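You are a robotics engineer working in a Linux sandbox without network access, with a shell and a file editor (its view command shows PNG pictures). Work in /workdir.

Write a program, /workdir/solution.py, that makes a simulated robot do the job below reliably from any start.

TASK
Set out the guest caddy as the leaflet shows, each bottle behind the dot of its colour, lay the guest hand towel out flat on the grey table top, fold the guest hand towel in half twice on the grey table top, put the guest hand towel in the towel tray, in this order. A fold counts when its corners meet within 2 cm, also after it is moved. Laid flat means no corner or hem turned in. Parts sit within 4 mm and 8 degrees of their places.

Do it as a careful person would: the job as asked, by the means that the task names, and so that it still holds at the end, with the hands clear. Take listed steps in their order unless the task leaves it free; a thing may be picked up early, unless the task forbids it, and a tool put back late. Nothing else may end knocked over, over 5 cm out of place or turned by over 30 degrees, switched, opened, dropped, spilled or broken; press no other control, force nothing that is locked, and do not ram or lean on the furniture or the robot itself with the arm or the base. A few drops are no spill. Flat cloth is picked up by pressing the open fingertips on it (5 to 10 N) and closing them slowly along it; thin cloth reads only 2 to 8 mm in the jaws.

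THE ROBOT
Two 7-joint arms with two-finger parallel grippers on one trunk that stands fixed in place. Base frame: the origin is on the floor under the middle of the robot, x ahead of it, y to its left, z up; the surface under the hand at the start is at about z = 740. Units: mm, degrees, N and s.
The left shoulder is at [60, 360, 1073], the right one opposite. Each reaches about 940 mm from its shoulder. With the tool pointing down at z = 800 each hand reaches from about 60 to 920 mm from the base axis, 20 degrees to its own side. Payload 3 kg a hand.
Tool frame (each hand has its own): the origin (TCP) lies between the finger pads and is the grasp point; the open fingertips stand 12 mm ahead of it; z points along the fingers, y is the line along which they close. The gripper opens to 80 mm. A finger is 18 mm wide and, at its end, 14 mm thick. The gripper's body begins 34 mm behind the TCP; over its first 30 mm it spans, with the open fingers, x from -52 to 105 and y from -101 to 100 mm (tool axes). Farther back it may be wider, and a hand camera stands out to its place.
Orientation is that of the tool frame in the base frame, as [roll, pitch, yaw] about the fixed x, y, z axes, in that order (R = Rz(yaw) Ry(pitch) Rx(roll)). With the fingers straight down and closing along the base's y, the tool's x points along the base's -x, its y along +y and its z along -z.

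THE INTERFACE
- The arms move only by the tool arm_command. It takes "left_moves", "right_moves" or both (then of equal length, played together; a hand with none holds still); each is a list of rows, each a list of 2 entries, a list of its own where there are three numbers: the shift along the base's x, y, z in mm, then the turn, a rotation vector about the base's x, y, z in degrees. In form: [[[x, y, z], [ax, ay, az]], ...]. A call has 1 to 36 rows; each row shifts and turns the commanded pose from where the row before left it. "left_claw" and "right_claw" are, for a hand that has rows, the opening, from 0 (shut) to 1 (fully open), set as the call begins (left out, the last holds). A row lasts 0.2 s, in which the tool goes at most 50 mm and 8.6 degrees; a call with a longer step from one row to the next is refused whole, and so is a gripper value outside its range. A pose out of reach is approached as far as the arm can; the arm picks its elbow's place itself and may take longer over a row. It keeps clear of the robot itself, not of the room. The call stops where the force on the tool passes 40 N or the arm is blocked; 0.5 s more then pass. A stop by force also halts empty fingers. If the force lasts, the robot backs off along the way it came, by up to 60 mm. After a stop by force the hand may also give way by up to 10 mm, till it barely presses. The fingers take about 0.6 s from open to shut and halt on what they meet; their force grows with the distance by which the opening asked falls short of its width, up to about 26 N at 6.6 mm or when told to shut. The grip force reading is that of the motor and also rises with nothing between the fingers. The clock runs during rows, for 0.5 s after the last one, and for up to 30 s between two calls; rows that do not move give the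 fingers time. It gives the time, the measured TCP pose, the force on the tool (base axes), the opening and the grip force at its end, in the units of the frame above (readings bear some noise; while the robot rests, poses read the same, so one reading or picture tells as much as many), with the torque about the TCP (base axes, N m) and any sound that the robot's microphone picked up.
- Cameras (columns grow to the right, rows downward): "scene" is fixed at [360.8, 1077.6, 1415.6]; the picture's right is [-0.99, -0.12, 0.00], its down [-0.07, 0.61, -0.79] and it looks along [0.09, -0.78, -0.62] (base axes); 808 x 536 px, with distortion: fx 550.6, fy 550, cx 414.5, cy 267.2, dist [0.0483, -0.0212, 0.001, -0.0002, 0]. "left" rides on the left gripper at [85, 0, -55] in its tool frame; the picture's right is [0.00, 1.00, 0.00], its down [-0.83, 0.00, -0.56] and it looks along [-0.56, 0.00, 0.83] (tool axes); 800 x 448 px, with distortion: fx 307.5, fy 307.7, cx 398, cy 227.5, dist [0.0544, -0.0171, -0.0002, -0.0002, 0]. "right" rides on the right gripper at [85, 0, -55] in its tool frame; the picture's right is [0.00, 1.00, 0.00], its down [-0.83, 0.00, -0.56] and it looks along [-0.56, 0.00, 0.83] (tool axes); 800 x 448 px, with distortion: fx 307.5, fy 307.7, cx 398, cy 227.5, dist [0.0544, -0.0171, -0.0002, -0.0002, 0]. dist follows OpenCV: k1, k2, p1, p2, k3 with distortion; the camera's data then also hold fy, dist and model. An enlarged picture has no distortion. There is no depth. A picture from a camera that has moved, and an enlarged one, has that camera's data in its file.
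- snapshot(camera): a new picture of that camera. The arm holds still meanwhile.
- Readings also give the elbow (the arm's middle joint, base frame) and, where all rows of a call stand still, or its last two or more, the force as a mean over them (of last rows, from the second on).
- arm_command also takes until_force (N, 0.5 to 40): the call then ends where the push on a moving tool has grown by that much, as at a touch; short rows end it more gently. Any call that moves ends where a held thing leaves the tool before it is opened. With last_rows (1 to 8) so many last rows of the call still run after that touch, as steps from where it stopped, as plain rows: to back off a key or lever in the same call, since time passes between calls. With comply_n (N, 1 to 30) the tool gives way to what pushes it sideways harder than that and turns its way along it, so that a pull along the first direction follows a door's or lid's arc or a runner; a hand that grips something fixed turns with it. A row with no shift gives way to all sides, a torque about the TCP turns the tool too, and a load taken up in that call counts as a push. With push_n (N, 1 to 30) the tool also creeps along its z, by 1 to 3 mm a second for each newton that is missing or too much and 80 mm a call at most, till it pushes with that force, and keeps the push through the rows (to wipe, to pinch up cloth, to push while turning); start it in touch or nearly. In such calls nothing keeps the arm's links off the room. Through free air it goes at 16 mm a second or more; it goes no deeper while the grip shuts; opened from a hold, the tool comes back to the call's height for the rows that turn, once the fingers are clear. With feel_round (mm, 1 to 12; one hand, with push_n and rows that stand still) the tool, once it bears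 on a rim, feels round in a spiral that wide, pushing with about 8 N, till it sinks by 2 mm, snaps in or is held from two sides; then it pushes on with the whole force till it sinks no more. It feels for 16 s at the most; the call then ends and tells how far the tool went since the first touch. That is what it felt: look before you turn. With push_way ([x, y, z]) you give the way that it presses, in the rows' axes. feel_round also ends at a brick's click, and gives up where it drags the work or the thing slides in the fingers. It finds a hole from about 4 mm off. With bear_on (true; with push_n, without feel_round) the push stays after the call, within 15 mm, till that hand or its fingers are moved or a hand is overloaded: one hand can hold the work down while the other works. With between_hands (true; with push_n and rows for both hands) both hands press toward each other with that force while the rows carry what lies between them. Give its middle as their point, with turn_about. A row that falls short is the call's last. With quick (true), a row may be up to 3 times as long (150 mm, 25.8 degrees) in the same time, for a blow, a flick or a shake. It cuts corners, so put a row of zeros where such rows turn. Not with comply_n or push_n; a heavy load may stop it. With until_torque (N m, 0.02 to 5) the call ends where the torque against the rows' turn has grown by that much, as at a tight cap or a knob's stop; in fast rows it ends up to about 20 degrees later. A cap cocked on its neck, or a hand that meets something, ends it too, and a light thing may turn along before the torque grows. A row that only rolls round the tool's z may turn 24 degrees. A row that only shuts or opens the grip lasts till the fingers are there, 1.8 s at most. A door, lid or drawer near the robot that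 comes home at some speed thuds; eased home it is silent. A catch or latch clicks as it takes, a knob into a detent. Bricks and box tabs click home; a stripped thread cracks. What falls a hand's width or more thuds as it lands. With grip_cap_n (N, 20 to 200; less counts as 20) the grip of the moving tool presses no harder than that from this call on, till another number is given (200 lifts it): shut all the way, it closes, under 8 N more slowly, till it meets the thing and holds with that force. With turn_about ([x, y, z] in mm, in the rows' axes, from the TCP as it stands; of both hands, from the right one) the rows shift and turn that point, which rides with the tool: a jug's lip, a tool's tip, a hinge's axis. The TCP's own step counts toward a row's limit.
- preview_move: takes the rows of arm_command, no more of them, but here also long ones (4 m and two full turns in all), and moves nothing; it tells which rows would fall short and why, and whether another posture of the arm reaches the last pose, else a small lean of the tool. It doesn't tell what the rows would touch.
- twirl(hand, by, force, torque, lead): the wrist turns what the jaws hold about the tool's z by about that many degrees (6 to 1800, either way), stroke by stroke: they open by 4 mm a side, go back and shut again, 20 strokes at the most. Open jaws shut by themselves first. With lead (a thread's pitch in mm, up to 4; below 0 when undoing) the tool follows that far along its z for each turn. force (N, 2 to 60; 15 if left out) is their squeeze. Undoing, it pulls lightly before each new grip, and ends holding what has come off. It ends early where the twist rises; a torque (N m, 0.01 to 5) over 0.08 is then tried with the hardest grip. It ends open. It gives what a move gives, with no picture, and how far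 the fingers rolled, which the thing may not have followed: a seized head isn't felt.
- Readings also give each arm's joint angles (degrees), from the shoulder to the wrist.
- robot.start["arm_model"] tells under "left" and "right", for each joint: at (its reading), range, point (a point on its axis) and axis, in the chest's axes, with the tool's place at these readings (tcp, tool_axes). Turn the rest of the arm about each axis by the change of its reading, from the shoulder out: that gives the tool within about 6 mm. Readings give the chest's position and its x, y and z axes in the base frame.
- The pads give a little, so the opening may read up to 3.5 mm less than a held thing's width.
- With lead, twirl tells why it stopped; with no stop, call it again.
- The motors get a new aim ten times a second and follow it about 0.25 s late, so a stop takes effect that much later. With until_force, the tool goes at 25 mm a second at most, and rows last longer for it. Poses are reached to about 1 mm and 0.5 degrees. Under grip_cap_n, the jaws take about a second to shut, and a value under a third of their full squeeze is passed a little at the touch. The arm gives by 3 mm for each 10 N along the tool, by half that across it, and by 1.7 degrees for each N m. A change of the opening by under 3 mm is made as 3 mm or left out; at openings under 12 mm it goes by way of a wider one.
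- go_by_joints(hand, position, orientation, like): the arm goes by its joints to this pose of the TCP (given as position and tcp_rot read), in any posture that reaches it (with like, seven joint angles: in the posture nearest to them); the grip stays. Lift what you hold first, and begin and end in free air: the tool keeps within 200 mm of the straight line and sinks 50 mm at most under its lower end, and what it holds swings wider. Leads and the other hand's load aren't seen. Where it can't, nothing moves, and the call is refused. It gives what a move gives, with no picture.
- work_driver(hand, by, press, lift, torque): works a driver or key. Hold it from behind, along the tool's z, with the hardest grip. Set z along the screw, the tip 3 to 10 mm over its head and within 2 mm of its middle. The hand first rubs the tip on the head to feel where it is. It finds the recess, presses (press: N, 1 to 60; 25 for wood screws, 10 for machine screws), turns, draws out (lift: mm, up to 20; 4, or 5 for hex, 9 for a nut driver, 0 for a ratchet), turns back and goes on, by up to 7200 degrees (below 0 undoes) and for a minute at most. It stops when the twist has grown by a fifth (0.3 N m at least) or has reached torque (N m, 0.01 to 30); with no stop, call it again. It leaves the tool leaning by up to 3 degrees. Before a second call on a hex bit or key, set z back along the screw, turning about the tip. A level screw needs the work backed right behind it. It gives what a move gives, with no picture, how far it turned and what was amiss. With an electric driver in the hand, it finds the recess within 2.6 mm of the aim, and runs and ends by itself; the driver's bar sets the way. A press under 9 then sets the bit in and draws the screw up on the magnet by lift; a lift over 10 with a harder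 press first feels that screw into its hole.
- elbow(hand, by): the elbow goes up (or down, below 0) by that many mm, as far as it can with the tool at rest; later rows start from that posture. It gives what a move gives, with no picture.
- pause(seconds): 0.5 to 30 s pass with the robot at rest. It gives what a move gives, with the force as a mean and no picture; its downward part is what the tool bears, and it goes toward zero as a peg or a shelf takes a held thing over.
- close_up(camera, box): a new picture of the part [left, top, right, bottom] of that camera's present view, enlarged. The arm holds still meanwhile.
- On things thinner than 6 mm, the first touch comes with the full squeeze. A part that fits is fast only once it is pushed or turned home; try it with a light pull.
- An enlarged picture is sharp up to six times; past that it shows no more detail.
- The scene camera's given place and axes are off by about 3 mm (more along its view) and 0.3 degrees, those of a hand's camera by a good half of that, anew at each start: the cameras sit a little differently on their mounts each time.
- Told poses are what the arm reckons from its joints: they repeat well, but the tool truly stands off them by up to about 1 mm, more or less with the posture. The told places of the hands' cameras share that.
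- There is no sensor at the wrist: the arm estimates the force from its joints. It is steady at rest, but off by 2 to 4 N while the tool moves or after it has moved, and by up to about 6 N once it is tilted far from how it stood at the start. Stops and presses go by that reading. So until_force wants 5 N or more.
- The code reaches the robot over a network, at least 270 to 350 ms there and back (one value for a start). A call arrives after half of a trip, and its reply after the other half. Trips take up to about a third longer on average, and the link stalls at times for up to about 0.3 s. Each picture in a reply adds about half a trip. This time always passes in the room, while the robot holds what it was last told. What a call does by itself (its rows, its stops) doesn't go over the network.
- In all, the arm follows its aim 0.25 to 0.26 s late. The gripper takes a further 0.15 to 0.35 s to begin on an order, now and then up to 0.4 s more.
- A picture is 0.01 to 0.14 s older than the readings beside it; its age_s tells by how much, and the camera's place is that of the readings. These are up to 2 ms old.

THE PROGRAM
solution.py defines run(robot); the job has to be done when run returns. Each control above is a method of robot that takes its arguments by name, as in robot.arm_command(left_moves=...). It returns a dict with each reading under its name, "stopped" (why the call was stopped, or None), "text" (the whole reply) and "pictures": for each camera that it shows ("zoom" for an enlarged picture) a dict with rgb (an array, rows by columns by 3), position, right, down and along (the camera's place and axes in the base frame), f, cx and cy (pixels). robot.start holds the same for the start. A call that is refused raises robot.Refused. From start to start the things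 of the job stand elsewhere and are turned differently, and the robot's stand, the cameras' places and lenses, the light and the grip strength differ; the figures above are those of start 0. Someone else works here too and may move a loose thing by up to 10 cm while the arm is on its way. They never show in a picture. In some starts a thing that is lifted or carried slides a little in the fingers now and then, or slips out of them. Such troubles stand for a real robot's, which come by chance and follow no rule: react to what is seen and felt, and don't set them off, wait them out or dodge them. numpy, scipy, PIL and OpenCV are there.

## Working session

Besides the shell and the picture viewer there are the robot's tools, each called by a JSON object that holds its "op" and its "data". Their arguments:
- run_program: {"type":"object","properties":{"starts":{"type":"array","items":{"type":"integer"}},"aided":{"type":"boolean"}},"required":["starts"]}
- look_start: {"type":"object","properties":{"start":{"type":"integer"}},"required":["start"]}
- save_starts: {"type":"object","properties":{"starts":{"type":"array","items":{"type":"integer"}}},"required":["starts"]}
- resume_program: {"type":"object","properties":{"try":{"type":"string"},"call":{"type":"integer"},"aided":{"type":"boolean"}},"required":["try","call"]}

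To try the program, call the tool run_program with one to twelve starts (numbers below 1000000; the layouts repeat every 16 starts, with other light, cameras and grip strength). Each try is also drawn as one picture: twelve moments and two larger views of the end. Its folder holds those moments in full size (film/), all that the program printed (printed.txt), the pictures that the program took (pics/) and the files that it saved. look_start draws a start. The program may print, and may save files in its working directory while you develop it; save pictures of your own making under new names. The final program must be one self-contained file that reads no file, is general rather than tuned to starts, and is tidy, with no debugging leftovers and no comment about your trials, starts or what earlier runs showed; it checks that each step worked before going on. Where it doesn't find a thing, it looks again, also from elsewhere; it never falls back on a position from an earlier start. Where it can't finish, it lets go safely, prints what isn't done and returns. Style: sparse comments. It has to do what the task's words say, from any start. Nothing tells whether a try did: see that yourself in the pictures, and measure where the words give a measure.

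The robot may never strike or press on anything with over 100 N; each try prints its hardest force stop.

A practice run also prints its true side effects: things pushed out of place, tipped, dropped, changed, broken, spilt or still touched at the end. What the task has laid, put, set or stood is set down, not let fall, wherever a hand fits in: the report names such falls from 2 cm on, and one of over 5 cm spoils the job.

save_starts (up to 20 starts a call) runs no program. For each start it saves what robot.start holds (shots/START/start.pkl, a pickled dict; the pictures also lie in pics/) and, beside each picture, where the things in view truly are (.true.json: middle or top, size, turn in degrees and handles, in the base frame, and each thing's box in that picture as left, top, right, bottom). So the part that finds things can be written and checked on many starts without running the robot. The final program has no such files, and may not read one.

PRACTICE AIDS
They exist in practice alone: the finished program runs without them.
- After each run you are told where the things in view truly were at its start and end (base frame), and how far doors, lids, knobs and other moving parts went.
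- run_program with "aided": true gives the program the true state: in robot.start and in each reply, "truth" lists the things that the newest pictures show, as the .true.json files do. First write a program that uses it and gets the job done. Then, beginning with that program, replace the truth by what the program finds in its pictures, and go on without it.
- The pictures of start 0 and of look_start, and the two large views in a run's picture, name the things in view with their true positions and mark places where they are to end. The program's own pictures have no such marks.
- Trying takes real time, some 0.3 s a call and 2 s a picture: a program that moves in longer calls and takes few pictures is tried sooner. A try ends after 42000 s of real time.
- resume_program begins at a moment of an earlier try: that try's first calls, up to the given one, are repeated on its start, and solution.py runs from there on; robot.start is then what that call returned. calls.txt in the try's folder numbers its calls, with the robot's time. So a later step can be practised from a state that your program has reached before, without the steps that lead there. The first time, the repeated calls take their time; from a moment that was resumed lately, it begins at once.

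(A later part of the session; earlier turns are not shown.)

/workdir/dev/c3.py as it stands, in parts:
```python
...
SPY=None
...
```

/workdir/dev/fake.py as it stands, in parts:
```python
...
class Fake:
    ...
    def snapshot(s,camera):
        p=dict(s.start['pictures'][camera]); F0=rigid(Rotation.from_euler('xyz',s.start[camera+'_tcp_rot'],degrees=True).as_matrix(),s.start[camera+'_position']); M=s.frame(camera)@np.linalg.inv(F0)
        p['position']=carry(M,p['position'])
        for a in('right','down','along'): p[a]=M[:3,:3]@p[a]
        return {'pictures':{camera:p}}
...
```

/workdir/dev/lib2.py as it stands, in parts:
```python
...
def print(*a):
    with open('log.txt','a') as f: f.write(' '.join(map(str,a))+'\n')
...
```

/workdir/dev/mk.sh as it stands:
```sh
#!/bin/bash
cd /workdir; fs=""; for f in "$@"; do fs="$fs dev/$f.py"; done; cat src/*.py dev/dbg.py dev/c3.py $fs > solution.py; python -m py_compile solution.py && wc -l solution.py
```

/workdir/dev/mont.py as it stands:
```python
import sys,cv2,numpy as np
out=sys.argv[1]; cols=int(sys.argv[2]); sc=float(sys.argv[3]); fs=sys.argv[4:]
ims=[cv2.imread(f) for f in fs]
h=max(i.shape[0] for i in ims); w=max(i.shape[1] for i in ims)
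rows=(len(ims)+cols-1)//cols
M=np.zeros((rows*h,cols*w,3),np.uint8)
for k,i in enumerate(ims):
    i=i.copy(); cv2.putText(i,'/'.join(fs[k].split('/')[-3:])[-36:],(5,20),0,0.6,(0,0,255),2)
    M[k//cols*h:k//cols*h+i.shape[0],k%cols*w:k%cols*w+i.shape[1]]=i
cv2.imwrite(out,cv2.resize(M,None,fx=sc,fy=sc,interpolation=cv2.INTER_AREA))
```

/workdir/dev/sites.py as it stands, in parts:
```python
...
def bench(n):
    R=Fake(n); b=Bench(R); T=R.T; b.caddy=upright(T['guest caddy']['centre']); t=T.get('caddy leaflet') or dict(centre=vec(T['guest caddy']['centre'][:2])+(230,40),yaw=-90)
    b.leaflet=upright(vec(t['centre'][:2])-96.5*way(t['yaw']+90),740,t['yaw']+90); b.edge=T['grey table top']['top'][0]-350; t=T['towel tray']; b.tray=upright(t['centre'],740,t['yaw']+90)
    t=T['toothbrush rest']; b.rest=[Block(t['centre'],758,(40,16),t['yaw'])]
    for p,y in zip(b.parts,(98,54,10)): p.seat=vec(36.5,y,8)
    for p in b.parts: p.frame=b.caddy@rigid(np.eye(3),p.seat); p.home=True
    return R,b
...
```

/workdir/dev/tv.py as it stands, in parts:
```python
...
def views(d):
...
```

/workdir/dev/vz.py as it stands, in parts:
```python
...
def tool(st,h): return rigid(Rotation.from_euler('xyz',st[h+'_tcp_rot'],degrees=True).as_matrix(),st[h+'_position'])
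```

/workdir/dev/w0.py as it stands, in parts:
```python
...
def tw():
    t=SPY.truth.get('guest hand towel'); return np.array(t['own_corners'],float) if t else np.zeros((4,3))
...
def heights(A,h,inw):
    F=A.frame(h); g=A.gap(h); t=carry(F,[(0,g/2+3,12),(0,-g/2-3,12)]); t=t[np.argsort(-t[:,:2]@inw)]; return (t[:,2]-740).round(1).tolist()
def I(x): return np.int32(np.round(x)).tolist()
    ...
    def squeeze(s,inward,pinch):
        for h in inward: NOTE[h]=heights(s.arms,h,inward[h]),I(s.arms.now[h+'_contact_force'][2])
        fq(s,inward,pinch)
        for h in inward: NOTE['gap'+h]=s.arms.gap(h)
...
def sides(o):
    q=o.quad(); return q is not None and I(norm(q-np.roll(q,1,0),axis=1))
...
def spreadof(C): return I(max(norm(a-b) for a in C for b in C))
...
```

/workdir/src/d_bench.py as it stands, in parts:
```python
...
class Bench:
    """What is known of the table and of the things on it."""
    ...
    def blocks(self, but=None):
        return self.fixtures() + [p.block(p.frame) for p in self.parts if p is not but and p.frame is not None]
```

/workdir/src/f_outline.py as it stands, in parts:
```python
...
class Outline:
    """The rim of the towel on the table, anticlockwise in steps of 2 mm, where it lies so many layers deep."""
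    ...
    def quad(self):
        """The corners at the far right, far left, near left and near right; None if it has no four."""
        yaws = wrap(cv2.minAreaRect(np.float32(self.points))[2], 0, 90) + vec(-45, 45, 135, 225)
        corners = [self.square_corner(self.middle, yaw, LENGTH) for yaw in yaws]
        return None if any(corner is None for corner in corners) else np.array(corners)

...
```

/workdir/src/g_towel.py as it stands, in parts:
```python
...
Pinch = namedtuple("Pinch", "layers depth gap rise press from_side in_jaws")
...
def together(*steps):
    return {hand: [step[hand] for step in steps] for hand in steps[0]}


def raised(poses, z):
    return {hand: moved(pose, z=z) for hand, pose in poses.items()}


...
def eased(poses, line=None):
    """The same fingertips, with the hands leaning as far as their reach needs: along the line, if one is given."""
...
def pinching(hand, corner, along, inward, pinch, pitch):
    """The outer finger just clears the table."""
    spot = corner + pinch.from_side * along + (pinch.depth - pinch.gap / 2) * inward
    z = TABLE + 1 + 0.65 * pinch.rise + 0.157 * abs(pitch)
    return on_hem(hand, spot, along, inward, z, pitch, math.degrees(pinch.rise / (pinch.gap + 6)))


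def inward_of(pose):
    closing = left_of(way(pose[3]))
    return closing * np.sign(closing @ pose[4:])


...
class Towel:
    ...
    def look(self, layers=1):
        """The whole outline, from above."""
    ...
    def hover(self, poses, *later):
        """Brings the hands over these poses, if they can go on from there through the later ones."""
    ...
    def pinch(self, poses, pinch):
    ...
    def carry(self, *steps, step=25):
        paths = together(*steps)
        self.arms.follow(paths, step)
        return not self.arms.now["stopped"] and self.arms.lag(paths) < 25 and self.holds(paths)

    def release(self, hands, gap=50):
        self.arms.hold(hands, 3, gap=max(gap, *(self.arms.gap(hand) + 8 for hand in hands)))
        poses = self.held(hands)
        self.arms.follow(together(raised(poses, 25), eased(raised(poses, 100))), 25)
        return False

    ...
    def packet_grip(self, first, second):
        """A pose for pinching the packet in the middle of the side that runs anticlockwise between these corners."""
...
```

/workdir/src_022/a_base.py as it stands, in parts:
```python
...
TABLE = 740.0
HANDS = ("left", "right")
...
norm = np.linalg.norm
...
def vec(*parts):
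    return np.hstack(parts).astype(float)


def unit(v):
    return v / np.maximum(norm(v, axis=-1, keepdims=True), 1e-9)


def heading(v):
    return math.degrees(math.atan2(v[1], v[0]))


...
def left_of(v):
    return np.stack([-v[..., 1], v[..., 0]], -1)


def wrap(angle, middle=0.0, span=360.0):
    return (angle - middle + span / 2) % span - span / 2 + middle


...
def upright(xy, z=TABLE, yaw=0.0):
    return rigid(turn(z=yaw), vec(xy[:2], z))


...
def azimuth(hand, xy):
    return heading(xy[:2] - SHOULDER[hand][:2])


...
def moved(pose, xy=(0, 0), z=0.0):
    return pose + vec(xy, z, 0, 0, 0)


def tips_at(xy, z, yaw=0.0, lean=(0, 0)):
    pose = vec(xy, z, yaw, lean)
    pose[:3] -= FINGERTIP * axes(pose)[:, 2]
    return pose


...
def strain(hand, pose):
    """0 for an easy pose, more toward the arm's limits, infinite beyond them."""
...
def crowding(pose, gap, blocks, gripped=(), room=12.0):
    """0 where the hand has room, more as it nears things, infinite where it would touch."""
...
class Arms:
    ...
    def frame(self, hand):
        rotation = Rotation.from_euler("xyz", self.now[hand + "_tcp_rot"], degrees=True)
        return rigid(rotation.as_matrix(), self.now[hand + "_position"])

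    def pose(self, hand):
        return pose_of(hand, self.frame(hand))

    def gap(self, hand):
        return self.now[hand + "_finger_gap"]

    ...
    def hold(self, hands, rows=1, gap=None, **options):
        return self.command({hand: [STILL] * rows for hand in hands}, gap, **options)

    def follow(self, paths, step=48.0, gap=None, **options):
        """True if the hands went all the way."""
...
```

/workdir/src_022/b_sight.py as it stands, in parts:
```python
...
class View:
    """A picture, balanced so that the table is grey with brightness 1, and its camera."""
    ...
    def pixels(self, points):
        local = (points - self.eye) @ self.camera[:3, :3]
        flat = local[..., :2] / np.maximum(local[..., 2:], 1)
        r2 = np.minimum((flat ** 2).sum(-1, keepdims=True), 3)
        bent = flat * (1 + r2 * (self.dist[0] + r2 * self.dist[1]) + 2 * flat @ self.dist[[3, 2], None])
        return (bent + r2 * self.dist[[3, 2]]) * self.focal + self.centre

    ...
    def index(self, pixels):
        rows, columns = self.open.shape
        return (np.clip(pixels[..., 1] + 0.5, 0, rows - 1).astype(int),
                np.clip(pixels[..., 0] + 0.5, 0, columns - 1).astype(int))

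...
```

View /workdir/runs/023_start48/film.png

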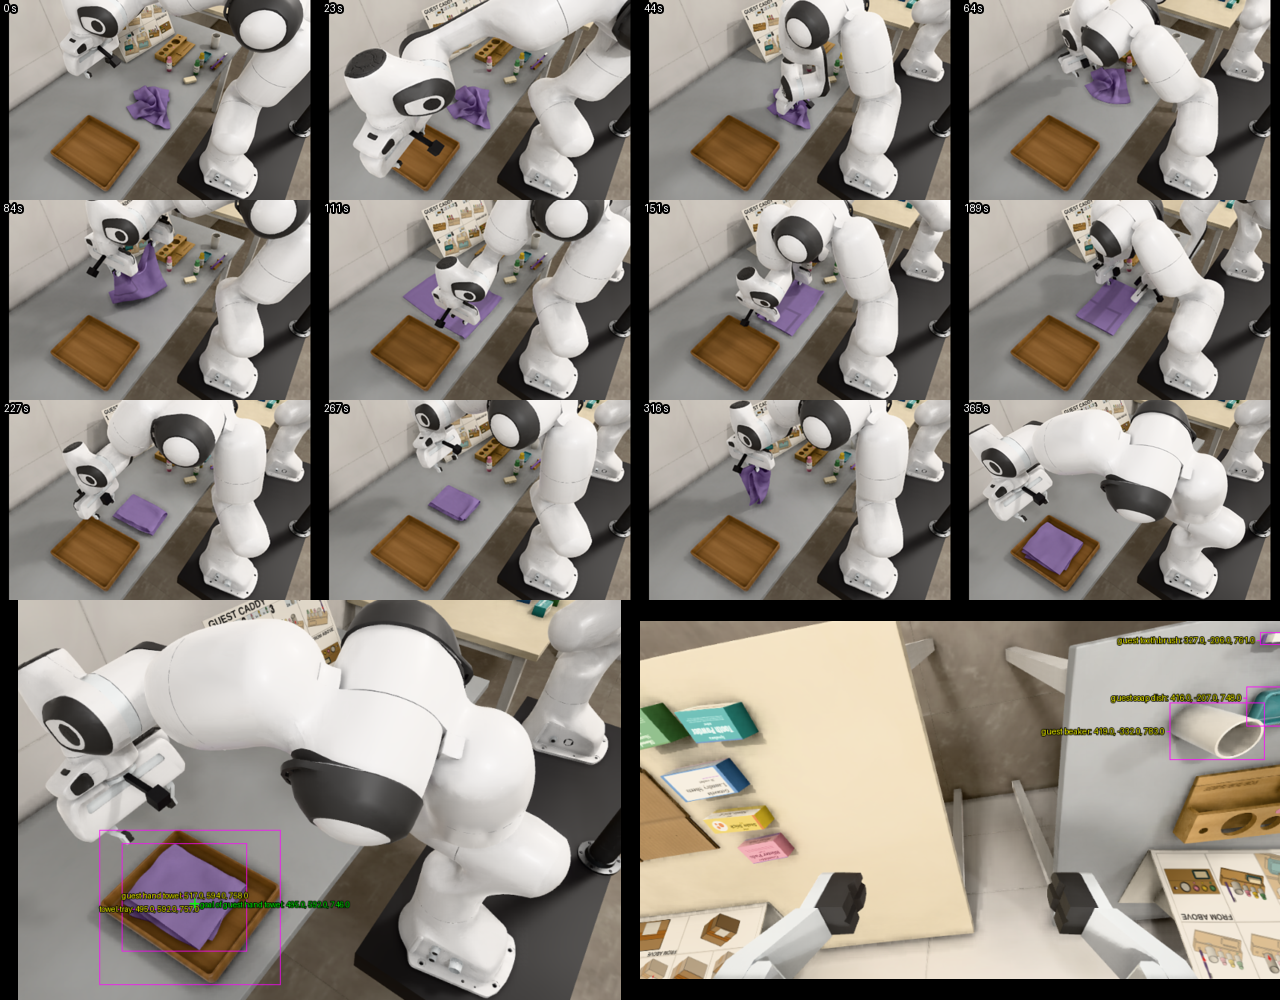

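```bash
cd /workdir; python dev/mont.py dev/a.png 3 0.6 runs/023_start49/pics/{055_left,059_left,066_left}.png $(ls runs/023_start48/pics/*left.png | sed -n '8,9p') $(ls runs/023_start48/pics/*right.png | sed -n '9p'); ls runs/023_start48/pics/*.png | sed 's/.*\///' | tr '\n' ' '; grep -n "" runs/023_start48/calls.txt | sed -n '100,125p' | cut -c1-100
```

```text
000_left.png 000_right.png 000_scene.png 005_right.png 007_right.png 008_left.png 015_left.png 030_left.png 059_left.png 063_left.png 064_right.png 075_left.png 076_right.png 078_left.png 079_right.png 085_left.png 086_right.png 091_left.png 096_left.png 097_right.png 107_left.png 108_right.png 111_left.png 112_right.png 117_left.png 123_left.png 127_left.png 145_left.png 163_left.png 181_left.png 199_left.png 100:100 227.2 s arm_command
101:101 233.0 s arm_command
102:102 233.4 s snapshot
103:103 234.1 s preview_move
104:104 237.7 s arm_command
105:105 239.3 s arm_command
106:106 240.6 s arm_command
107:107 243.1 s arm_command
108:108 244.6 s arm_command
109:109 246.0 s arm_command
110:110 247.6 s arm_command
111:111 249.5 s arm_command
112:112 253.5 s arm_command
113:113 254.9 s arm_command
114:114 258.8 s arm_command
115:115 260.7 s arm_command
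116:116 262.4 s arm_command
117:117 266.4 s arm_command
118:118 266.8 s snapshot
119:119 267.4 s preview_move
120:120 269.2 s arm_command
121:121 270.9 s arm_command
122:122 272.2 s arm_command
123:123 274.6 s arm_command
124:124 276.6 s arm_command
125:125 278.1 s arm_command
```

View /workdir/dev/a.png

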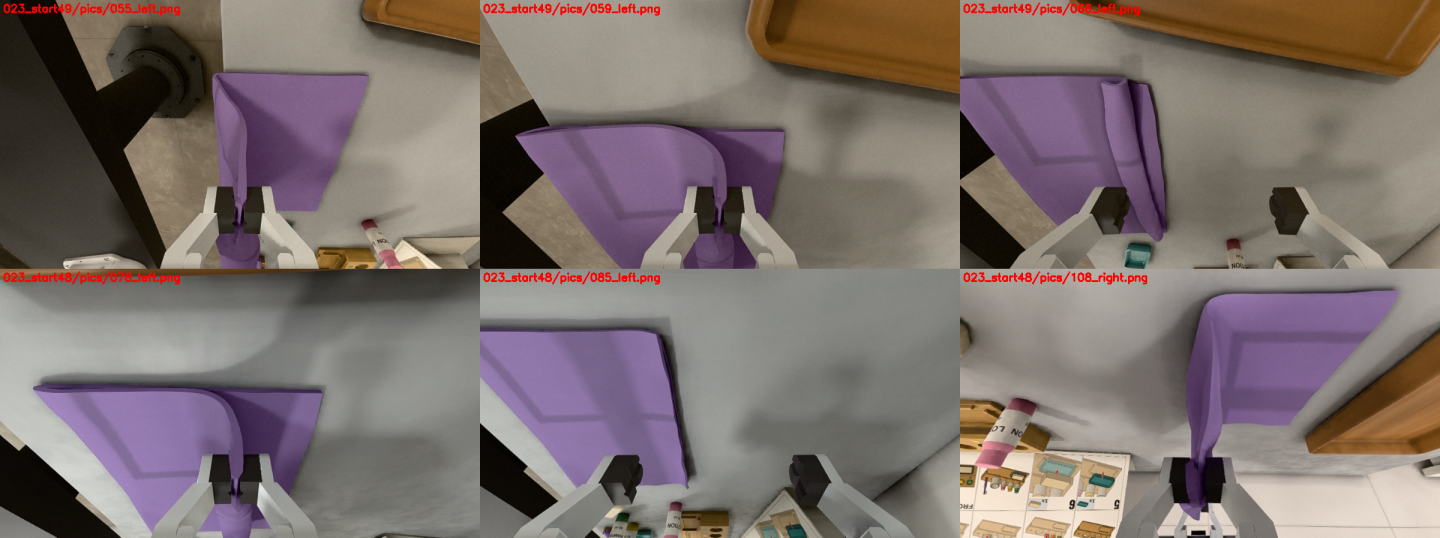

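```bash
cd /workdir; for d in runs/022_start*; do echo "$(basename $d) $(grep -h '^wipe' $d/log.txt) | $(grep -h ERR1 $d/log.txt | cut -c1-40) | $(grep -h ' fold1' $d/log.txt | sed 's/.*fold1//; s/ //g' | cut -c1-64) | $(grep -h ERR2 $d/log.txt | sed 's/{.*}//; s/\.0//g; s/ //g' | cut -c1-60)"; done; grep -n "wipe" -B3 -A3 src_022/g_towel.py | head -50
```

```text
022_start0 wipe 30 C |  |  | 
022_start1 wipe 0 D | ERR1 [ 19. -11.] [ 2. -7.] [210. 303. 20 | [[595,-90,743],[587,205,743],[606,194,751],[597,-97,759]]0.51761 | ERR2A[[0,0],[-152,207],[2,-10],[4,4]][201.156.173.207.]
022_start11 wipe 0 D | ERR1 [6. 5.] [8. 8.] [210. 301. 209. 301 | [[535,-163,743],[534,132,743],[540,137,754],[543,-155,759]]0.527 | ERR2A[[0,0],[9,-1],[15,5],[6,20]][208.158.207.147.]
022_start13 wipe 30 D |  |  | 
022_start14 wipe 30 D |  |  | 
022_start15 wipe 0 D | ERR1 [ 9. -8.] [-3. -8.] [203. 301. 211. | [[573,-155,743],[557,136,743],[566,128,752],[570,-163,761]]0.576 | ERR2A[[0,0],[-11,3],[-6,-16],[1,-6]][209.157.203.142.]
022_start3 wipe 30 C | ERR1 [-16.   7.] [-17.   4.] [209. 304.  | [[561,381,743],[571,84,743],[555,91,749],[544,385,751]]0.53761.0 | ERR2A[[0,0],[-128,-222],[-30,7],[-19,2]]False
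022_start5 wipe 0 D |  |  | 
022_start6 wipe 30 C | ERR1 [5. 7.] [ 1. 10.] [197. 298. 211. 3 | [[590,-103,743],[576,187,743],[581,194,755],[591,-93,750]]0.5763 | ERR2A[[0,0],[2,-3],[8,5],[0,21]][207.162.204.147.]
022_start7 wipe 30 C | ERR1 [-11.   7.] [-2. 13.] [201. 299. 20 | [[535,-17,743],[540,277,743],[529,284,751],[533,-4,754]]0.52759. | ERR2A[[0,0],[6,280],[-6,286],[-3,15]][202.282.208.288.]
022_start8 wipe 0 D |  |  | 
022_start9 wipe 30 D | ERR1 [5. 7.] [5. 7.] [211. 303. 209. 299 | [[567,-98,743],[563,196,743],[568,203,753],[572,-91,759]]0.52761 | ERR2C[[0,0],[20,-11],[26,-5],[8,16]][206.158.214.143.]
287-        self.arms.follow(paths, step)
288-        return not self.arms.now["stopped"] and self.arms.lag(paths) < 25 and self.holds(paths)
289-
290:    def release(self, hands, gap=50, wipe=(0, 0)):
291-        self.arms.hold(hands, 3, gap=max(gap, *(self.arms.gap(hand) + 8 for hand in hands)))
292:        poses = {hand: moved(pose, wipe) for hand, pose in self.held(hands).items()}
293-        self.arms.follow(together(poses, raised(poses, 25), eased(raised(poses, 100))), 25)
294-        return False
295-
--
395-        return self.pinch({hand: pinching(hand, corners[hand], facing(corners)[hand], inward, pinch, stroke.pitches[hand])
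396-                           for hand in HANDS}, pinch)
397-
398:    wipe = 0.0
399-
400-    def fold(self, strokes, pinch, length, targets=None, aside=0.0):
401-        """Carries a hem over onto the opposite one. If that lies at other targets than the stroke's,
--
425-            onward = across(targets, onward)
426-        if not self.carry(arc(0.95, 0.06), arc(1, 0), arc(1, 0), step=15):
427-            return self.put_down()
428:        self.release(HANDS, wipe=self.wipe * onward)
429-        self.where = midway(targets) - length / 4 * onward
430-        return self.corners_meet(targets, onward, pinch.layers * 2)
431-
```

```bash
cd /workdir; cat > dev/r0.py <<'EOF'
def boot(robot):
    st=dict(robot.pause(seconds=.5)); p=robot.snapshot(camera='left')['pictures']['left']; st['pictures']={'left':p,'right':p}
    robot.start=st; b=Bench(robot); b.eyes.shift={h:np.zeros(3) for h in HANDS}
    t=SPY.truth['towel tray']; b.tray=upright(t['centre'],740,t['yaw']+90); b.edge=SPY.truth['grey table top']['top'][0]-350
    b.caddy=upright((b.edge+304,SPY.truth['grey table top']['top'][1]-360)); b.spot_tray=lambda v:0
    T=Towel(b); T.where=vec(SPY.truth['guest hand towel']['centre'][:2]); T.near=T.where-(100,0); return b,T
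SHEET=[]
def shot(spot,size=330):
    v=View(SPY.snapshot(camera='scene')['pictures']['scene']) if not hasattr(shot,'v') else shot.v; shot.v=v
    c=v.pixels(vec(spot)); r=size/2*550/norm(v.eye-spot); im=SPY.close_up(camera='scene',box=I([c[0]-r*1.3,c[1]-r,c[0]+r*1.3,c[1]+r]))['pictures']['zoom']['rgb']
    SHEET.append(cv2.resize(im[...,::-1],(455,350),interpolation=cv2.INTER_AREA)); save()
def hshot(h='left'):
    im=SPY.snapshot(camera=h)['pictures'][h]['rgb']; SHEET.append(cv2.resize(im[:,110:690,::-1],(455,350),interpolation=cv2.INTER_AREA)); save()
def save():
    S=SHEET+[SHEET[0]*0]*(-len(SHEET)%4); cv2.imwrite('sheet.png',np.vstack([np.hstack(S[i:i+4]) for i in range(0,len(S),4)]))
def rel(C,o):
    q=o.quad(); C=C[ORDER]
    if q is None: return None
    i=norm(q-C[:,:2].mean(0),axis=1).argmin(); a,b=sorted((q[i]-q[i-1],q[i]-q[(i+1)%4]),key=norm)[::-1]
    return [I([(c-C[0])[:2]@unit(a),(c-C[0])[:2]@unit(b),c[2]-740]) for c in C],spreadof(C[:,:2])
def side_names(o):
    q=o.quad(); i=norm(q-tw()[:,:2].mean(0),axis=1).argmin(); names={}
    for k in range(4):
        a,b=q[k],q[(k+1)%4]; names[('long' if norm(a-b)>norm(q[k-1]-a) else 'short')+('hem' if i in(k,(k+1)%4) else 'fold')]=a,b,norm(q[k-1]-a)
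    return names,q[i]
def gentle(T,poses,pinch):
    A=T.arms; inward={h:inward_of(p) for h,p in poses.items()}
    A.follow(together(eased(raised(poses,65)),*[raised(poses,42)]*2),gap=pinch.gap)
    A.follow(together(raised(poses,pinch.press)),8,until_force=7)
    A.hold(poses,6,push_n=8,grip_cap_n=20)
    for h in poses: print('heights',heights(A,h,inward[h]),A.now[h+'_contact_force'])
    T.squeeze(inward,pinch._replace(press=0)); print('gap',[A.gap(h) for h in poses])
_log=log
def log(*a): print(*a)
EOF
cat > dev/r1.py <<'EOF'
@guarded
def run(robot):
    global PACKET,ORDER
    b,T=boot(robot); A=b.arms; o=T.look(4); ORDER=np.argsort(tw()[:,2]); print('before',rel(tw(),o))
    names,corner=side_names(o); a,c,length=names['longhem']; inw=left_of(unit(c-a))
    PACKET=Pinch(4,70,78,16,8,0,52)
    poses=T.packet_grip(a,c); (h,p),=poses.items(); print(p); T.hover(poses); gentle(T,poses,PACKET); p=A.pose(h)
    hshot(); shot(vec(p[:2],760))
    F=b.tray; onward=F[:2,1]*np.sign(F[:2,1]@-inw); middle=F[:2,3]; yaw=p[3]+wrap(heading(onward)-heading(-inw))
    def over(d,z): return eased({h:tips_at(middle+d*onward,TABLE+z,yaw)},onward)
    T.carry({h:moved(p,5*inw,30)},{h:moved(p,10*inw,62)}); hshot(); print('z',rel(tw(),o)); shot(vec(p[:2],780))
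    T.carry(over(-150,70),over(-70,70),step=15); shot(vec(middle-100*onward,780))
    T.carry(over(0,60),step=15); shot(vec(middle,780))
    T.carry(over(25,45),over(40,32),step=15); shot(vec(middle,780))
    T.release([h],60); T.where=middle; o=T.look(4); print('after',rel(tw(),o),(o.middle-middle)@F[:2,:2],sides(o)); shot(vec(middle,760))
EOF
dev/mk.sh w0 r0 r1
```

```text
2136 solution.py
```

{"op": "resume_program", "data": {"try": "023_start48", "call": 102, "aided": true}}

```text
start 48: the program ran to its end; ended at 272 s after 30 calls; force stops 1, the hardest at 40 N; side effects: none; picture: runs/024_start48/film.png
truly, at the start (base frame, mm): guest shampoo bottle middle [392.0, -57.0, 786.0], turned -105.0 degrees; guest conditioner bottle middle [401.0, -124.0, 786.0], turned -81.0 degrees; guest lotion bottle middle [530.0, 4.0, 786.0], turned 49.0 degrees; guest beaker middle [419.0, -332.0, 783.0], turned 76.0 degrees; guest soap dish middle [416.0, -207.0, 748.0], turned -90.0 degrees; guest soap middle [389.0, 15.0, 751.0], turned -128.0 degrees; guest toothbrush middle [327.0, -206.0, 761.0], turned -6.0 degrees; guest hand towel middle [465.0, 258.0, 761.0], its own corners [[486.0, 194.0, 743.0], [562.0, 260.0, 743.0], [552.0, 345.0, 743.0], [307.0, 329.0, 744.0]], 29% lying open; grey table top top [638.0, 200.0, 740.0], turned -90.0 degrees; towel tray top [495.0, 592.0, 746.0], turned -86.0 degrees; guest caddy middle [592.0, -160.0, 757.0], turned -90.0 degrees; caddy leaflet middle [829.0, -127.0, 873.0], turned -99.0 degrees; towel tray middle [495.0, 592.0, 757.0], turned -86.0 degrees; toothbrush rest middle [331.0, -182.0, 749.0], turned -96.0 degrees
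truly, at the end (base frame, mm): guest shampoo bottle middle [392.0, -57.0, 786.0], turned -105.0 degrees; guest lotion bottle middle [530.0, 4.0, 786.0], turned 49.0 degrees; guest beaker middle [419.0, -332.0, 783.0], turned 76.0 degrees; guest soap dish middle [416.0, -207.0, 748.0], turned -90.0 degrees; guest soap middle [389.0, 15.0, 751.0], turned -128.0 degrees; guest toothbrush middle [327.0, -206.0, 761.0], turned -6.0 degrees; guest hand towel middle [495.0, 603.0, 764.0], its own corners [[579.0, 697.0, 753.0], [537.0, 481.0, 743.0], [533.0, 648.0, 749.0], [501.0, 730.0, 777.0]], 34% lying open; grey table top top [638.0, 200.0, 740.0], turned -90.0 degrees; towel tray top [495.0, 592.0, 746.0], turned -86.0 degrees; towel tray middle [495.0, 592.0, 757.0], turned -86.0 degrees
before ([[0, 0, 3], [2, 9, 8], [6, 16, 13], [-1, 0, 23]], 17)
[455.5 390.  763.2   3.9   0.7 -10.9]
heights [20.4, 4.4] [-0.3, 0.4, 2.8]
gap [12.7]
z ([[0, 0, 3], [-46, -14, 33], [-39, 3, 50], [-23, -11, 85]], 48)
after ([[0, 0, 3], [167, 9, 9], [251, -17, 37], [212, 58, 13]], 252) [-3.   4.8] [126, 234, 191, 247]
```

```bash
cd /workdir; ls runs/024_start48; cat runs/024_start48/printed.txt | head
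```

```text
calls.txt
film
film.png
pics
printed.txt
sheet.png
solution.py
truth_002.json
truth_004.json
truth_014.json
truth_015.json
truth_016.json
truth_018.json
truth_019.json
truth_021.json
truth_023.json
truth_025.json
truth_029.json
truth_030.json
before ([[0, 0, 3], [2, 9, 8], [6, 16, 13], [-1, 0, 23]], 17)
[455.5 390.  763.2   3.9   0.7 -10.9]
heights [20.4, 4.4] [-0.3, 0.4, 2.8]
gap [12.7]
z ([[0, 0, 3], [-46, -14, 33], [-39, 3, 50], [-23, -11, 85]], 48)
after ([[0, 0, 3], [167, 9, 9], [251, -17, 37], [212, 58, 13]], 252) [-3.   4.8] [126, 234, 191, 247]
```

View /workdir/runs/024_start48/sheet.png

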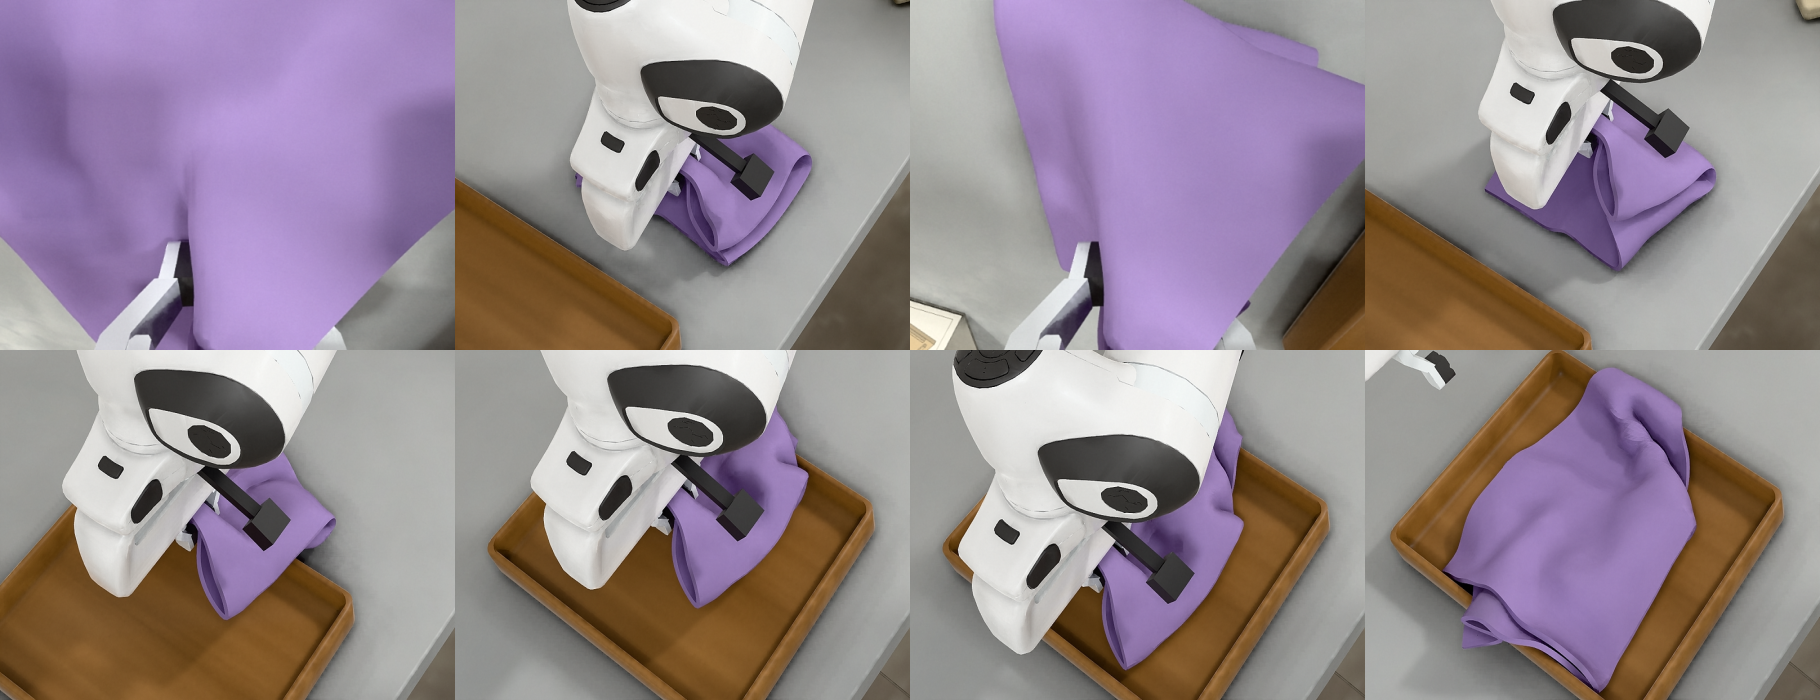

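```bash
cd /workdir; for s in 51 59 58 60; do echo $s $(grep -n "ERR2" runs/023_start$s/log.txt | cut -c1-20) $(grep snapshot runs/023_start$s/calls.txt | awk '{printf "%s@%s ",$1,$2}' | tr ' ' '\n' | tail -9 | tr '\n' ' '); done
python - <<'EOF'
import re
s=open('/workdir/dev/r0.py').read()
s=s[:s.index('def gentle')]+'''def gentle(T,poses,pinch):
    A=T.arms; inward={h:inward_of(p) for h,p in poses.items()}
    A.follow(together(eased(raised(poses,65)),*[raised(poses,42)]*2),gap=pinch.gap)
    A.follow(together(raised(poses,10)),8,until_force=12)
    A.follow(together(*[raised(poses,-pinch.press)]*2),2,grip_cap_n=20)
    for h in poses: print('heights',heights(A,h,inward[h]),A.now[h+'_contact_force'])
    T.squeeze(inward,pinch._replace(press=0)); print('gap',[A.gap(h) for h in poses])
def grip_at(T,a,c,spot,P):
    along=unit(c-a); rated=[]
    for sense,pitch in itertools.product((1,-1),range(-30,31,6)):
        pose=pinching('left',spot,sense*along,left_of(along),P,pitch)
        rated.append((strain('left',pose)+.5*abs(pitch)+crowding(pose,P.gap,T.bench.blocks())+.05*abs(pose[3]-azimuth('left',pose)+45),{'left':pose}))
    return min(rated,key=cost_of)[1]
def log(*a): print(*a)
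'''
open('/workdir/dev/r0.py','w').write(s)
EOF
cat > dev/r1.py <<'EOF'
@guarded
def run(robot):
    global PACKET,ORDER
    b,T=boot(robot); A=b.arms; o=T.look(4); ORDER=np.argsort(tw()[:,2]); print('before',rel(tw(),o))
    names,corner=side_names(o); a,c,length=names['shorthem']; inw=left_of(unit(c-a)); side=unit((a+c)/2-corner)
    P=Pinch(4,56,68,15,3,0,44); off=76
    poses=grip_at(T,a,c,corner+off*side,P); (h,p),=poses.items(); print(p); T.hover(poses); gentle(T,poses,P); p=A.pose(h)
    F=b.tray; onward=F[:2,0]*np.sign(F[:2,0]@-inw); middle=F[:2,3]; yaw=p[3]+wrap(heading(onward)-heading(-inw))
    aside=(off-76)*left_of(onward)*np.sign(side@left_of(-inw)); hanging=length-P.in_jaws; end=length/2-P.in_jaws+12-20
    def over(along,z): return eased({h:tips_at(middle+aside+along*onward,746+z,yaw)},onward)
    lift=[eased({h:moved(p,back*hanging*inw,up*hanging+35)}) for back,up in ((0.1,0),(0.42,0.5),(0.78,0.9),(0.82,1.2))]
    down=[over(end-30-back*hanging,28+up*hanging) for back,up in ((1,1.25),(0.97,0.88),(0.72,0.65),(0.3,0.3),(0.06,0.08))]+[over(end,28)]
    for steps in (lift[:1],lift[1:2],lift[2:]+down[:1],down[1:2],down[2:3],down[3:4],down[4:]):
        T.carry(*steps); q=A.pose(h); shot(q[:3]-(0,0,50)); print(I(q[2]-740),I(carry(np.linalg.inv(A.frame(h)),tw()[ORDER])))
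    T.release([h],60); T.where=middle; o=T.look(4); print('after',rel(tw(),o),(o.middle-middle)@F[:2,:2],sides(o)); shot(vec(middle,760))
EOF
dev/mk.sh w0 r0 r1
```

```text
51 36:242.9 ERR2 True [ 91@199.6 92@200.2 97@208.8 102@218.2 107@227.0 113@243.2 129@276.5 145@315.3 162@356.5
59 24:198.7 ERR2 True [ 65@149.6 74@165.8 75@166.3 77@171.6 78@172.2 83@180.3 87@199.0 107@250.9 126@300.0
58 29:200.2 ERR2 False 71@151.3 76@159.3 82@168.2 88@177.5 94@185.8 97@200.6 113@235.4 129@268.6 145@298.7
60 34:277.2 ERR2 False 120@244.3 125@252.0 130@260.8 134@277.6 150@313.2 166@347.0 182@380.5 184@382.2 203@429.9
2141 solution.py
```

{"op": "resume_program", "data": {"try": "023_start51", "call": 113, "aided": true}}

```text
start 51: the program ran to its end; ended at 274 s after 21 calls; force stops 2, the hardest at 78 N; side effects: wj towel is still touched; picture: runs/025_start51/film.png
truly, at the start (base frame, mm): guest shampoo bottle middle [403.0, -168.0, 786.0], turned -92.0 degrees; guest conditioner bottle middle [491.0, -310.0, 786.0], turned -75.0 degrees; guest lotion bottle middle [489.0, -104.0, 786.0], turned 80.0 degrees; guest beaker middle [482.0, -374.0, 783.0], turned 179.0 degrees; guest soap dish middle [374.0, -439.0, 748.0], turned 0.0 degrees; guest soap middle [457.0, -239.0, 751.0], turned -39.0 degrees; guest toothbrush middle [331.0, -274.0, 761.0], turned -35.0 degrees; guest hand towel middle [467.0, 102.0, 761.0], its own corners [[466.0, 32.0, 743.0], [560.0, 66.0, 743.0], [583.0, 159.0, 743.0], [339.0, 221.0, 748.0]], 30% lying open; grey table top top [638.0, 100.0, 740.0], turned -90.0 degrees; guest caddy middle [592.0, -260.0, 757.0], turned -90.0 degrees; caddy leaflet middle [802.0, -173.0, 873.0], turned -92.0 degrees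; toothbrush rest middle [345.0, -255.0, 749.0], turned -125.0 degrees; towel tray middle [488.0, 505.0, 757.0], turned -81.0 degrees
truly, at the end (base frame, mm): guest shampoo bottle middle [403.0, -168.0, 786.0], turned -92.0 degrees; guest conditioner bottle middle [491.0, -310.0, 786.0], turned -75.0 degrees; guest lotion bottle middle [489.0, -104.0, 786.0], turned 80.0 degrees; guest beaker middle [482.0, -374.0, 783.0], turned 179.0 degrees; guest soap dish middle [374.0, -439.0, 748.0], turned 0.0 degrees; guest soap middle [457.0, -239.0, 751.0], turned -39.0 degrees; guest toothbrush middle [331.0, -274.0, 761.0], turned -35.0 degrees; guest hand towel middle [345.0, 484.0, 910.0], its own corners [[398.0, 519.0, 968.0], [315.0, 529.0, 1019.0], [369.0, 559.0, 999.0], [382.0, 550.0, 979.0]], 9% lying open; grey table top top [638.0, 100.0, 740.0], turned -90.0 degrees; towel tray top [488.0, 505.0, 746.0], turned -81.0 degrees; towel tray middle [488.0, 505.0, 757.0], turned -81.0 degrees
before ([[0, 0, 3], [2, 10, 9], [3, 10, 15], [-5, -11, 22]], 22)
[525.7 317.1 762.5 -85.2 -11.6  -1. ]
heights [17.6, 2.7] [-3.9, -0.2, 7.9]
gap [16.9]
57 [[34, 51, 27], [58, 44, 2], [69, 31, -20], [50, -29, -29]]
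140 [[28, 54, 14], [56, 45, 0], [68, 30, -20], [49, -28, -32]]
  REFUSED close_up -41 is not a number from 0 to 808
CRASH n
    try: f(SPY)
         ~^^^^^
  File "solution.py", line 2140, in run
    T.carry(*steps); q=A.pose(h); shot(q[:3]-(0,0,50)); print(I(q[2]-740),I(carry(np.linalg.inv(A.frame(h)),tw()[ORDER])))
                                  ~~~~^^^^^^^^^^^^^^^^
  File "solution.py", line 2097, in shot
    c=v.pixels(vec(spot)); r=size/2*550/norm(v.eye-spot); im=SPY.close_up(camera='scene',box=I([c[0]-r*1.3,c[1]-r,c[0]+r*1.3,c[1]+r]))['pictures']['zoom']['rgb']
                                                             ~~~~~~~~~~~~^^^^^^^^^^^^^^^^^^^^^^^^^^^^^^^^^^^^^^^^^^^^^^^^^^^^^^^^^^^^^
  File "solution.py", line 1968, in g
    try: r=f(**k)
           ~^^^^^
           ~~~~~~~~~~~~^^
Refused: -41 is not a number from 0 to 808
```

```bash
cd /workdir; ls -d runs/025*
```

```text
runs/025_start51
```

```bash
cd /workdir; sed -i 's/c=v.pixels(vec(spot)); r=size\/2\*550\/norm(v.eye-spot);/r=size\/2*550\/norm(v.eye-spot); c=v.pixels(vec(spot)).clip((r*1.3+1,r+1),(807-r*1.3,535-r));/' dev/r0.py; dev/mk.sh w0 r0 r1
```

```text
2141 solution.py
```

{"op": "resume_program", "data": {"try": "023_start51", "call": 113, "aided": true}}

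```text
start 51: the program ran to its end; ended at 292 s after 34 calls; force stops 0; side effects: none; picture: runs/026_start51/film.png
truly, at the start (base frame, mm): guest shampoo bottle middle [403.0, -168.0, 786.0], turned -92.0 degrees; guest conditioner bottle middle [491.0, -310.0, 786.0], turned -75.0 degrees; guest lotion bottle middle [489.0, -104.0, 786.0], turned 80.0 degrees; guest beaker middle [482.0, -374.0, 783.0], turned 179.0 degrees; guest soap dish middle [374.0, -439.0, 748.0], turned 0.0 degrees; guest soap middle [457.0, -239.0, 751.0], turned -39.0 degrees; guest toothbrush middle [331.0, -274.0, 761.0], turned -35.0 degrees; guest hand towel middle [467.0, 102.0, 761.0], its own corners [[466.0, 32.0, 743.0], [560.0, 66.0, 743.0], [583.0, 159.0, 743.0], [339.0, 221.0, 748.0]], 30% lying open; grey table top top [638.0, 100.0, 740.0], turned -90.0 degrees; guest caddy middle [592.0, -260.0, 757.0], turned -90.0 degrees; caddy leaflet middle [802.0, -173.0, 873.0], turned -92.0 degrees; toothbrush rest middle [345.0, -255.0, 749.0], turned -125.0 degrees; towel tray middle [488.0, 505.0, 757.0], turned -81.0 degrees
truly, at the end (base frame, mm): guest shampoo bottle middle [403.0, -168.0, 786.0], turned -92.0 degrees; guest conditioner bottle middle [491.0, -310.0, 786.0], turned -75.0 degrees; guest lotion bottle middle [489.0, -104.0, 786.0], turned 80.0 degrees; guest beaker middle [482.0, -374.0, 783.0], turned 179.0 degrees; guest soap dish middle [374.0, -439.0, 748.0], turned 0.0 degrees; guest soap middle [457.0, -239.0, 751.0], turned -39.0 degrees; guest toothbrush middle [331.0, -274.0, 761.0], turned -35.0 degrees; guest hand towel middle [484.0, 500.0, 760.0], its own corners [[566.0, 583.0, 749.0], [563.0, 578.0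, 767.0], [556.0, 600.0, 759.0], [554.0, 598.0, 751.0]], 27% lying open; grey table top top [638.0, 100.0, 740.0], turned -90.0 degrees; towel tray top [488.0, 505.0, 746.0], turned -81.0 degrees; towel tray middle [488.0, 505.0, 757.0], turned -81.0 degrees
before ([[0, 0, 3], [2, 10, 9], [3, 10, 15], [-5, -11, 22]], 22)
[525.9 317.1 762.5 -85.4 -11.6  -0.9]
heights [17.3, 2.7] [-4.3, 0.1, 7.1]
gap [16.9]
57 [[34, 51, 30], [57, 45, 3], [69, 31, -20], [49, -29, -30]]
139 [[26, 55, 19], [56, 45, 1], [70, 30, -19], [49, -28, -33]]
249 [[29, 55, 22], [56, 46, 5], [71, 30, -14], [49, -31, -28]]
188 [[27, 56, 20], [56, 45, 6], [70, 29, -17], [50, -31, -28]]
152 [[27, 56, 16], [59, 44, 8], [72, 29, -13], [49, -33, -26]]
94 [[31, 54, 23], [61, 40, 11], [73, 26, -11], [49, -33, -25]]
46 [[38, 46, 29], [64, 35, 16], [70, 32, -8], [52, -28, -27]]
after ([[0, 0, 9], [-8, 17, 11], [-5, 19, 19], [-4, -4, 27]], 23) [-8.3 -3.4] [207, 157, 206, 152]
```

```bash
cd /workdir; ls -d runs/026*
```

```text
runs/026_start51
```

View /workdir/runs/026_start51/sheet.png

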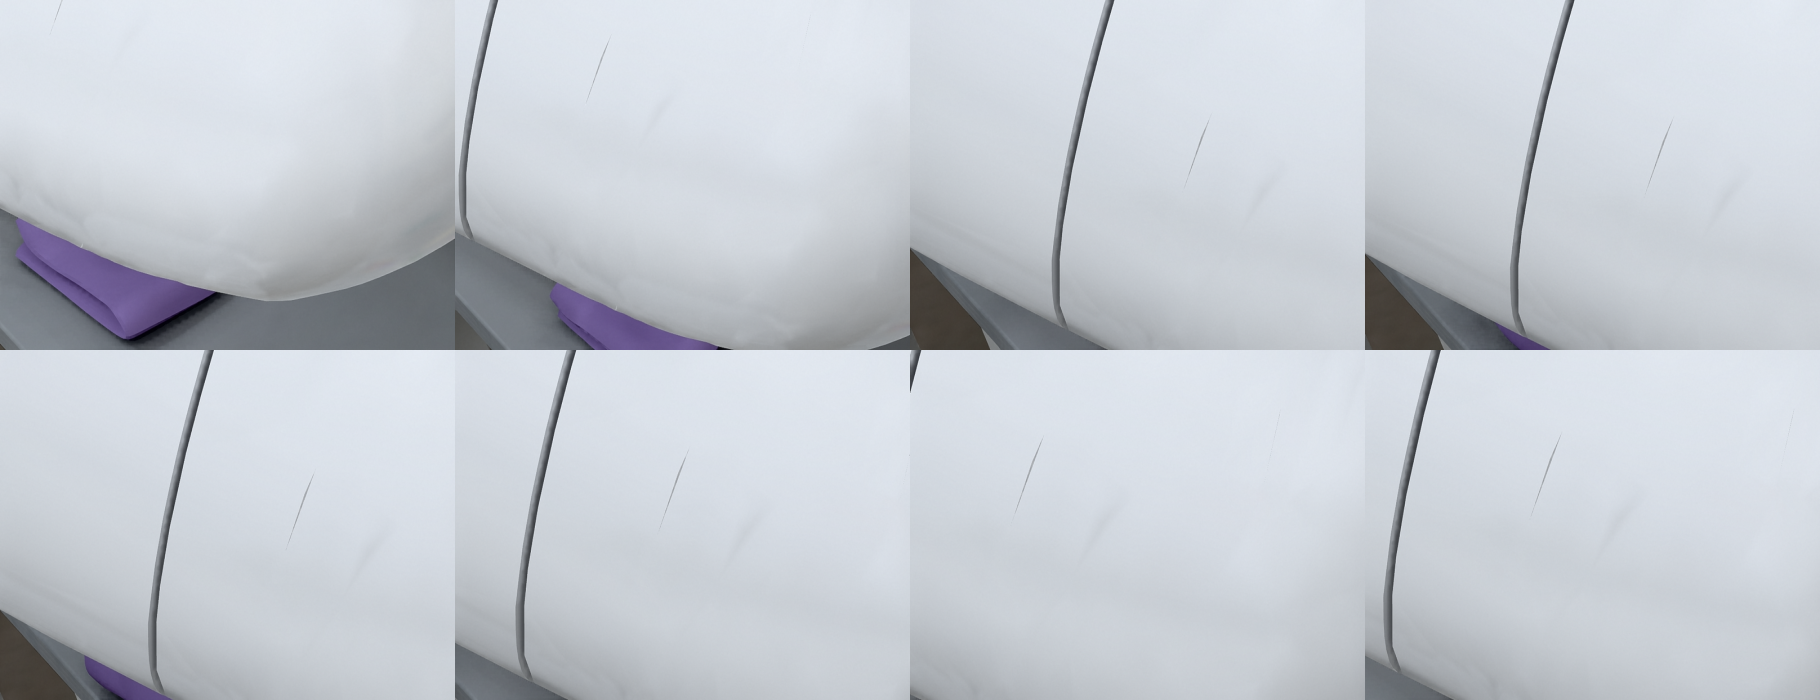

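```bash
cd /workdir; cat > dev/sp.py <<'EOF'
import sys,re
exec(open('/workdir/dev/tv.py').read().split("if __na"+"me__")[0])
np.set_printoptions(suppress=True,precision=1,linewidth=200)
for d in sorted(glob.glob(f'/workdir/runs/{sys.argv[1]}_start*')):
    L=open(d+'/log.txt').read(); V={int(v.name.split(':')[1][:3]):v for v in views(d) if v.C is not None}
    for m in re.finditer(r'^(\d+)  sight 25',L,re.M):
        n=int(m[1]); after=[k for k in V if k>n]
        if not after or n not in V or n-1 not in V: continue
        E=V[min(after)].C
        for v in (V[n-1],V[n]):
            C=v.C; up=np.flatnonzero(C[:,2]>765); low=np.flatnonzero(C[:,2]<760); tcp=v.tool[:3,3]
            if len(up)!=2: continue
            two=norm(C[up[0]]-C[up[1]])<60
            i=min(up,key=lambda i:norm(C[i]-tcp)) if not two else max(up,key=lambda i:E[i,2])
            if norm(C[i]-tcp)>60: continue
            j=min(low,key=lambda j:norm(C[j]-C[i])) if not two else min(low,key=lambda j:C[j,2])
            onward=v.tool[:2,1]*np.sign(v.tool[:2,1]@(C[j,:2]-tcp[:2])); onward=unit(onward); along=-unit(v.tool[:2,0])
            o=Outline(v,4 if two else 2); q=(o.points-C[j,:2])@np.array([onward,along]).T
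            sel=(q[:,1]>15)&(q[:,1]<70)&o.seen&(q[:,0]<-100)
            print(v.name,'fold',1+two,'spine',np.round(np.median(q[sel,0]),1) if sel.any() else None,'tcp',np.round((tcp[:2]-C[j,:2])@onward),round(tcp[2]-740),'t',round((E[i,:2]-E[j,:2])@onward),'z',E[i,2]-740)
EOF
python dev/sp.py 023 | sort -k3,3 -s
```

```text
48:060l fold 1 spine -194.8 tcp -62.0 72 t 0 z 13.0
48:061r fold 1 spine -207.1 tcp -63.0 74 t 3 z 21.0
49:045l fold 1 spine -203.7 tcp -52.0 76 t -38 z 22.0
49:046r fold 1 spine -188.1 tcp -53.0 76 t -24 z 19.0
50:072l fold 1 spine -185.9 tcp -54.0 75 t -57 z 16.0
50:073r fold 1 spine -192.9 tcp -57.0 76 t -79 z 17.0
50:126l fold 1 spine -164.8 tcp -64.0 68 t -16 z 25.0
51:046l fold 1 spine -199.0 tcp -56.0 76 t 2 z 11.0
51:047r fold 1 spine -202.1 tcp -53.0 77 t 11 z 7.0
54:087l fold 1 spine -198.8 tcp -49.0 75 t 14 z 19.0
54:088r fold 1 spine -191.9 tcp -53.0 75 t 12 z 3.0
55:059l fold 1 spine -200.8 tcp -53.0 76 t -41 z 20.0
55:060r fold 1 spine -187.3 tcp -55.0 77 t -24 z 26.0
57:111l fold 1 spine -195.6 tcp -79.0 68 t -23 z 15.0
57:112r fold 1 spine -193.4 tcp -78.0 69 t -1 z 19.0
58:044l fold 1 spine -195.3 tcp -64.0 73 t 1 z 14.0
58:045r fold 1 spine -207.6 tcp -67.0 74 t -2 z 23.0
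59:043l fold 1 spine -194.7 tcp -63.0 72 t 3 z 14.0
59:044r fold 1 spine -200.8 tcp -66.0 73 t -1 z 19.0
60:074l fold 1 spine -195.4 tcp -56.0 75 t 7 z 8.0
60:075r fold 1 spine -202.5 tcp -59.0 75 t 14 z 3.0
48:088l fold 2 spine -131.4 tcp -47.0 68 t 0 z 24.0
51:091l fold 2 spine -136.0 tcp -52.0 68 t -28 z 23.0
54:126l fold 2 spine -135.9 tcp -51.0 67 t 6 z 46.0
57:156l fold 2 spine -134.8 tcp -60.0 68 t -10 z 24.0
58:070l fold 2 spine -139.1 tcp -55.0 68 t -14 z 24.0
59:077r fold 2 spine -135.5 tcp -54.0 68 t -4 z 31.0
60:119l fold 2 spine -130.6 tcp -48.0 67 t -13 z 23.0
```

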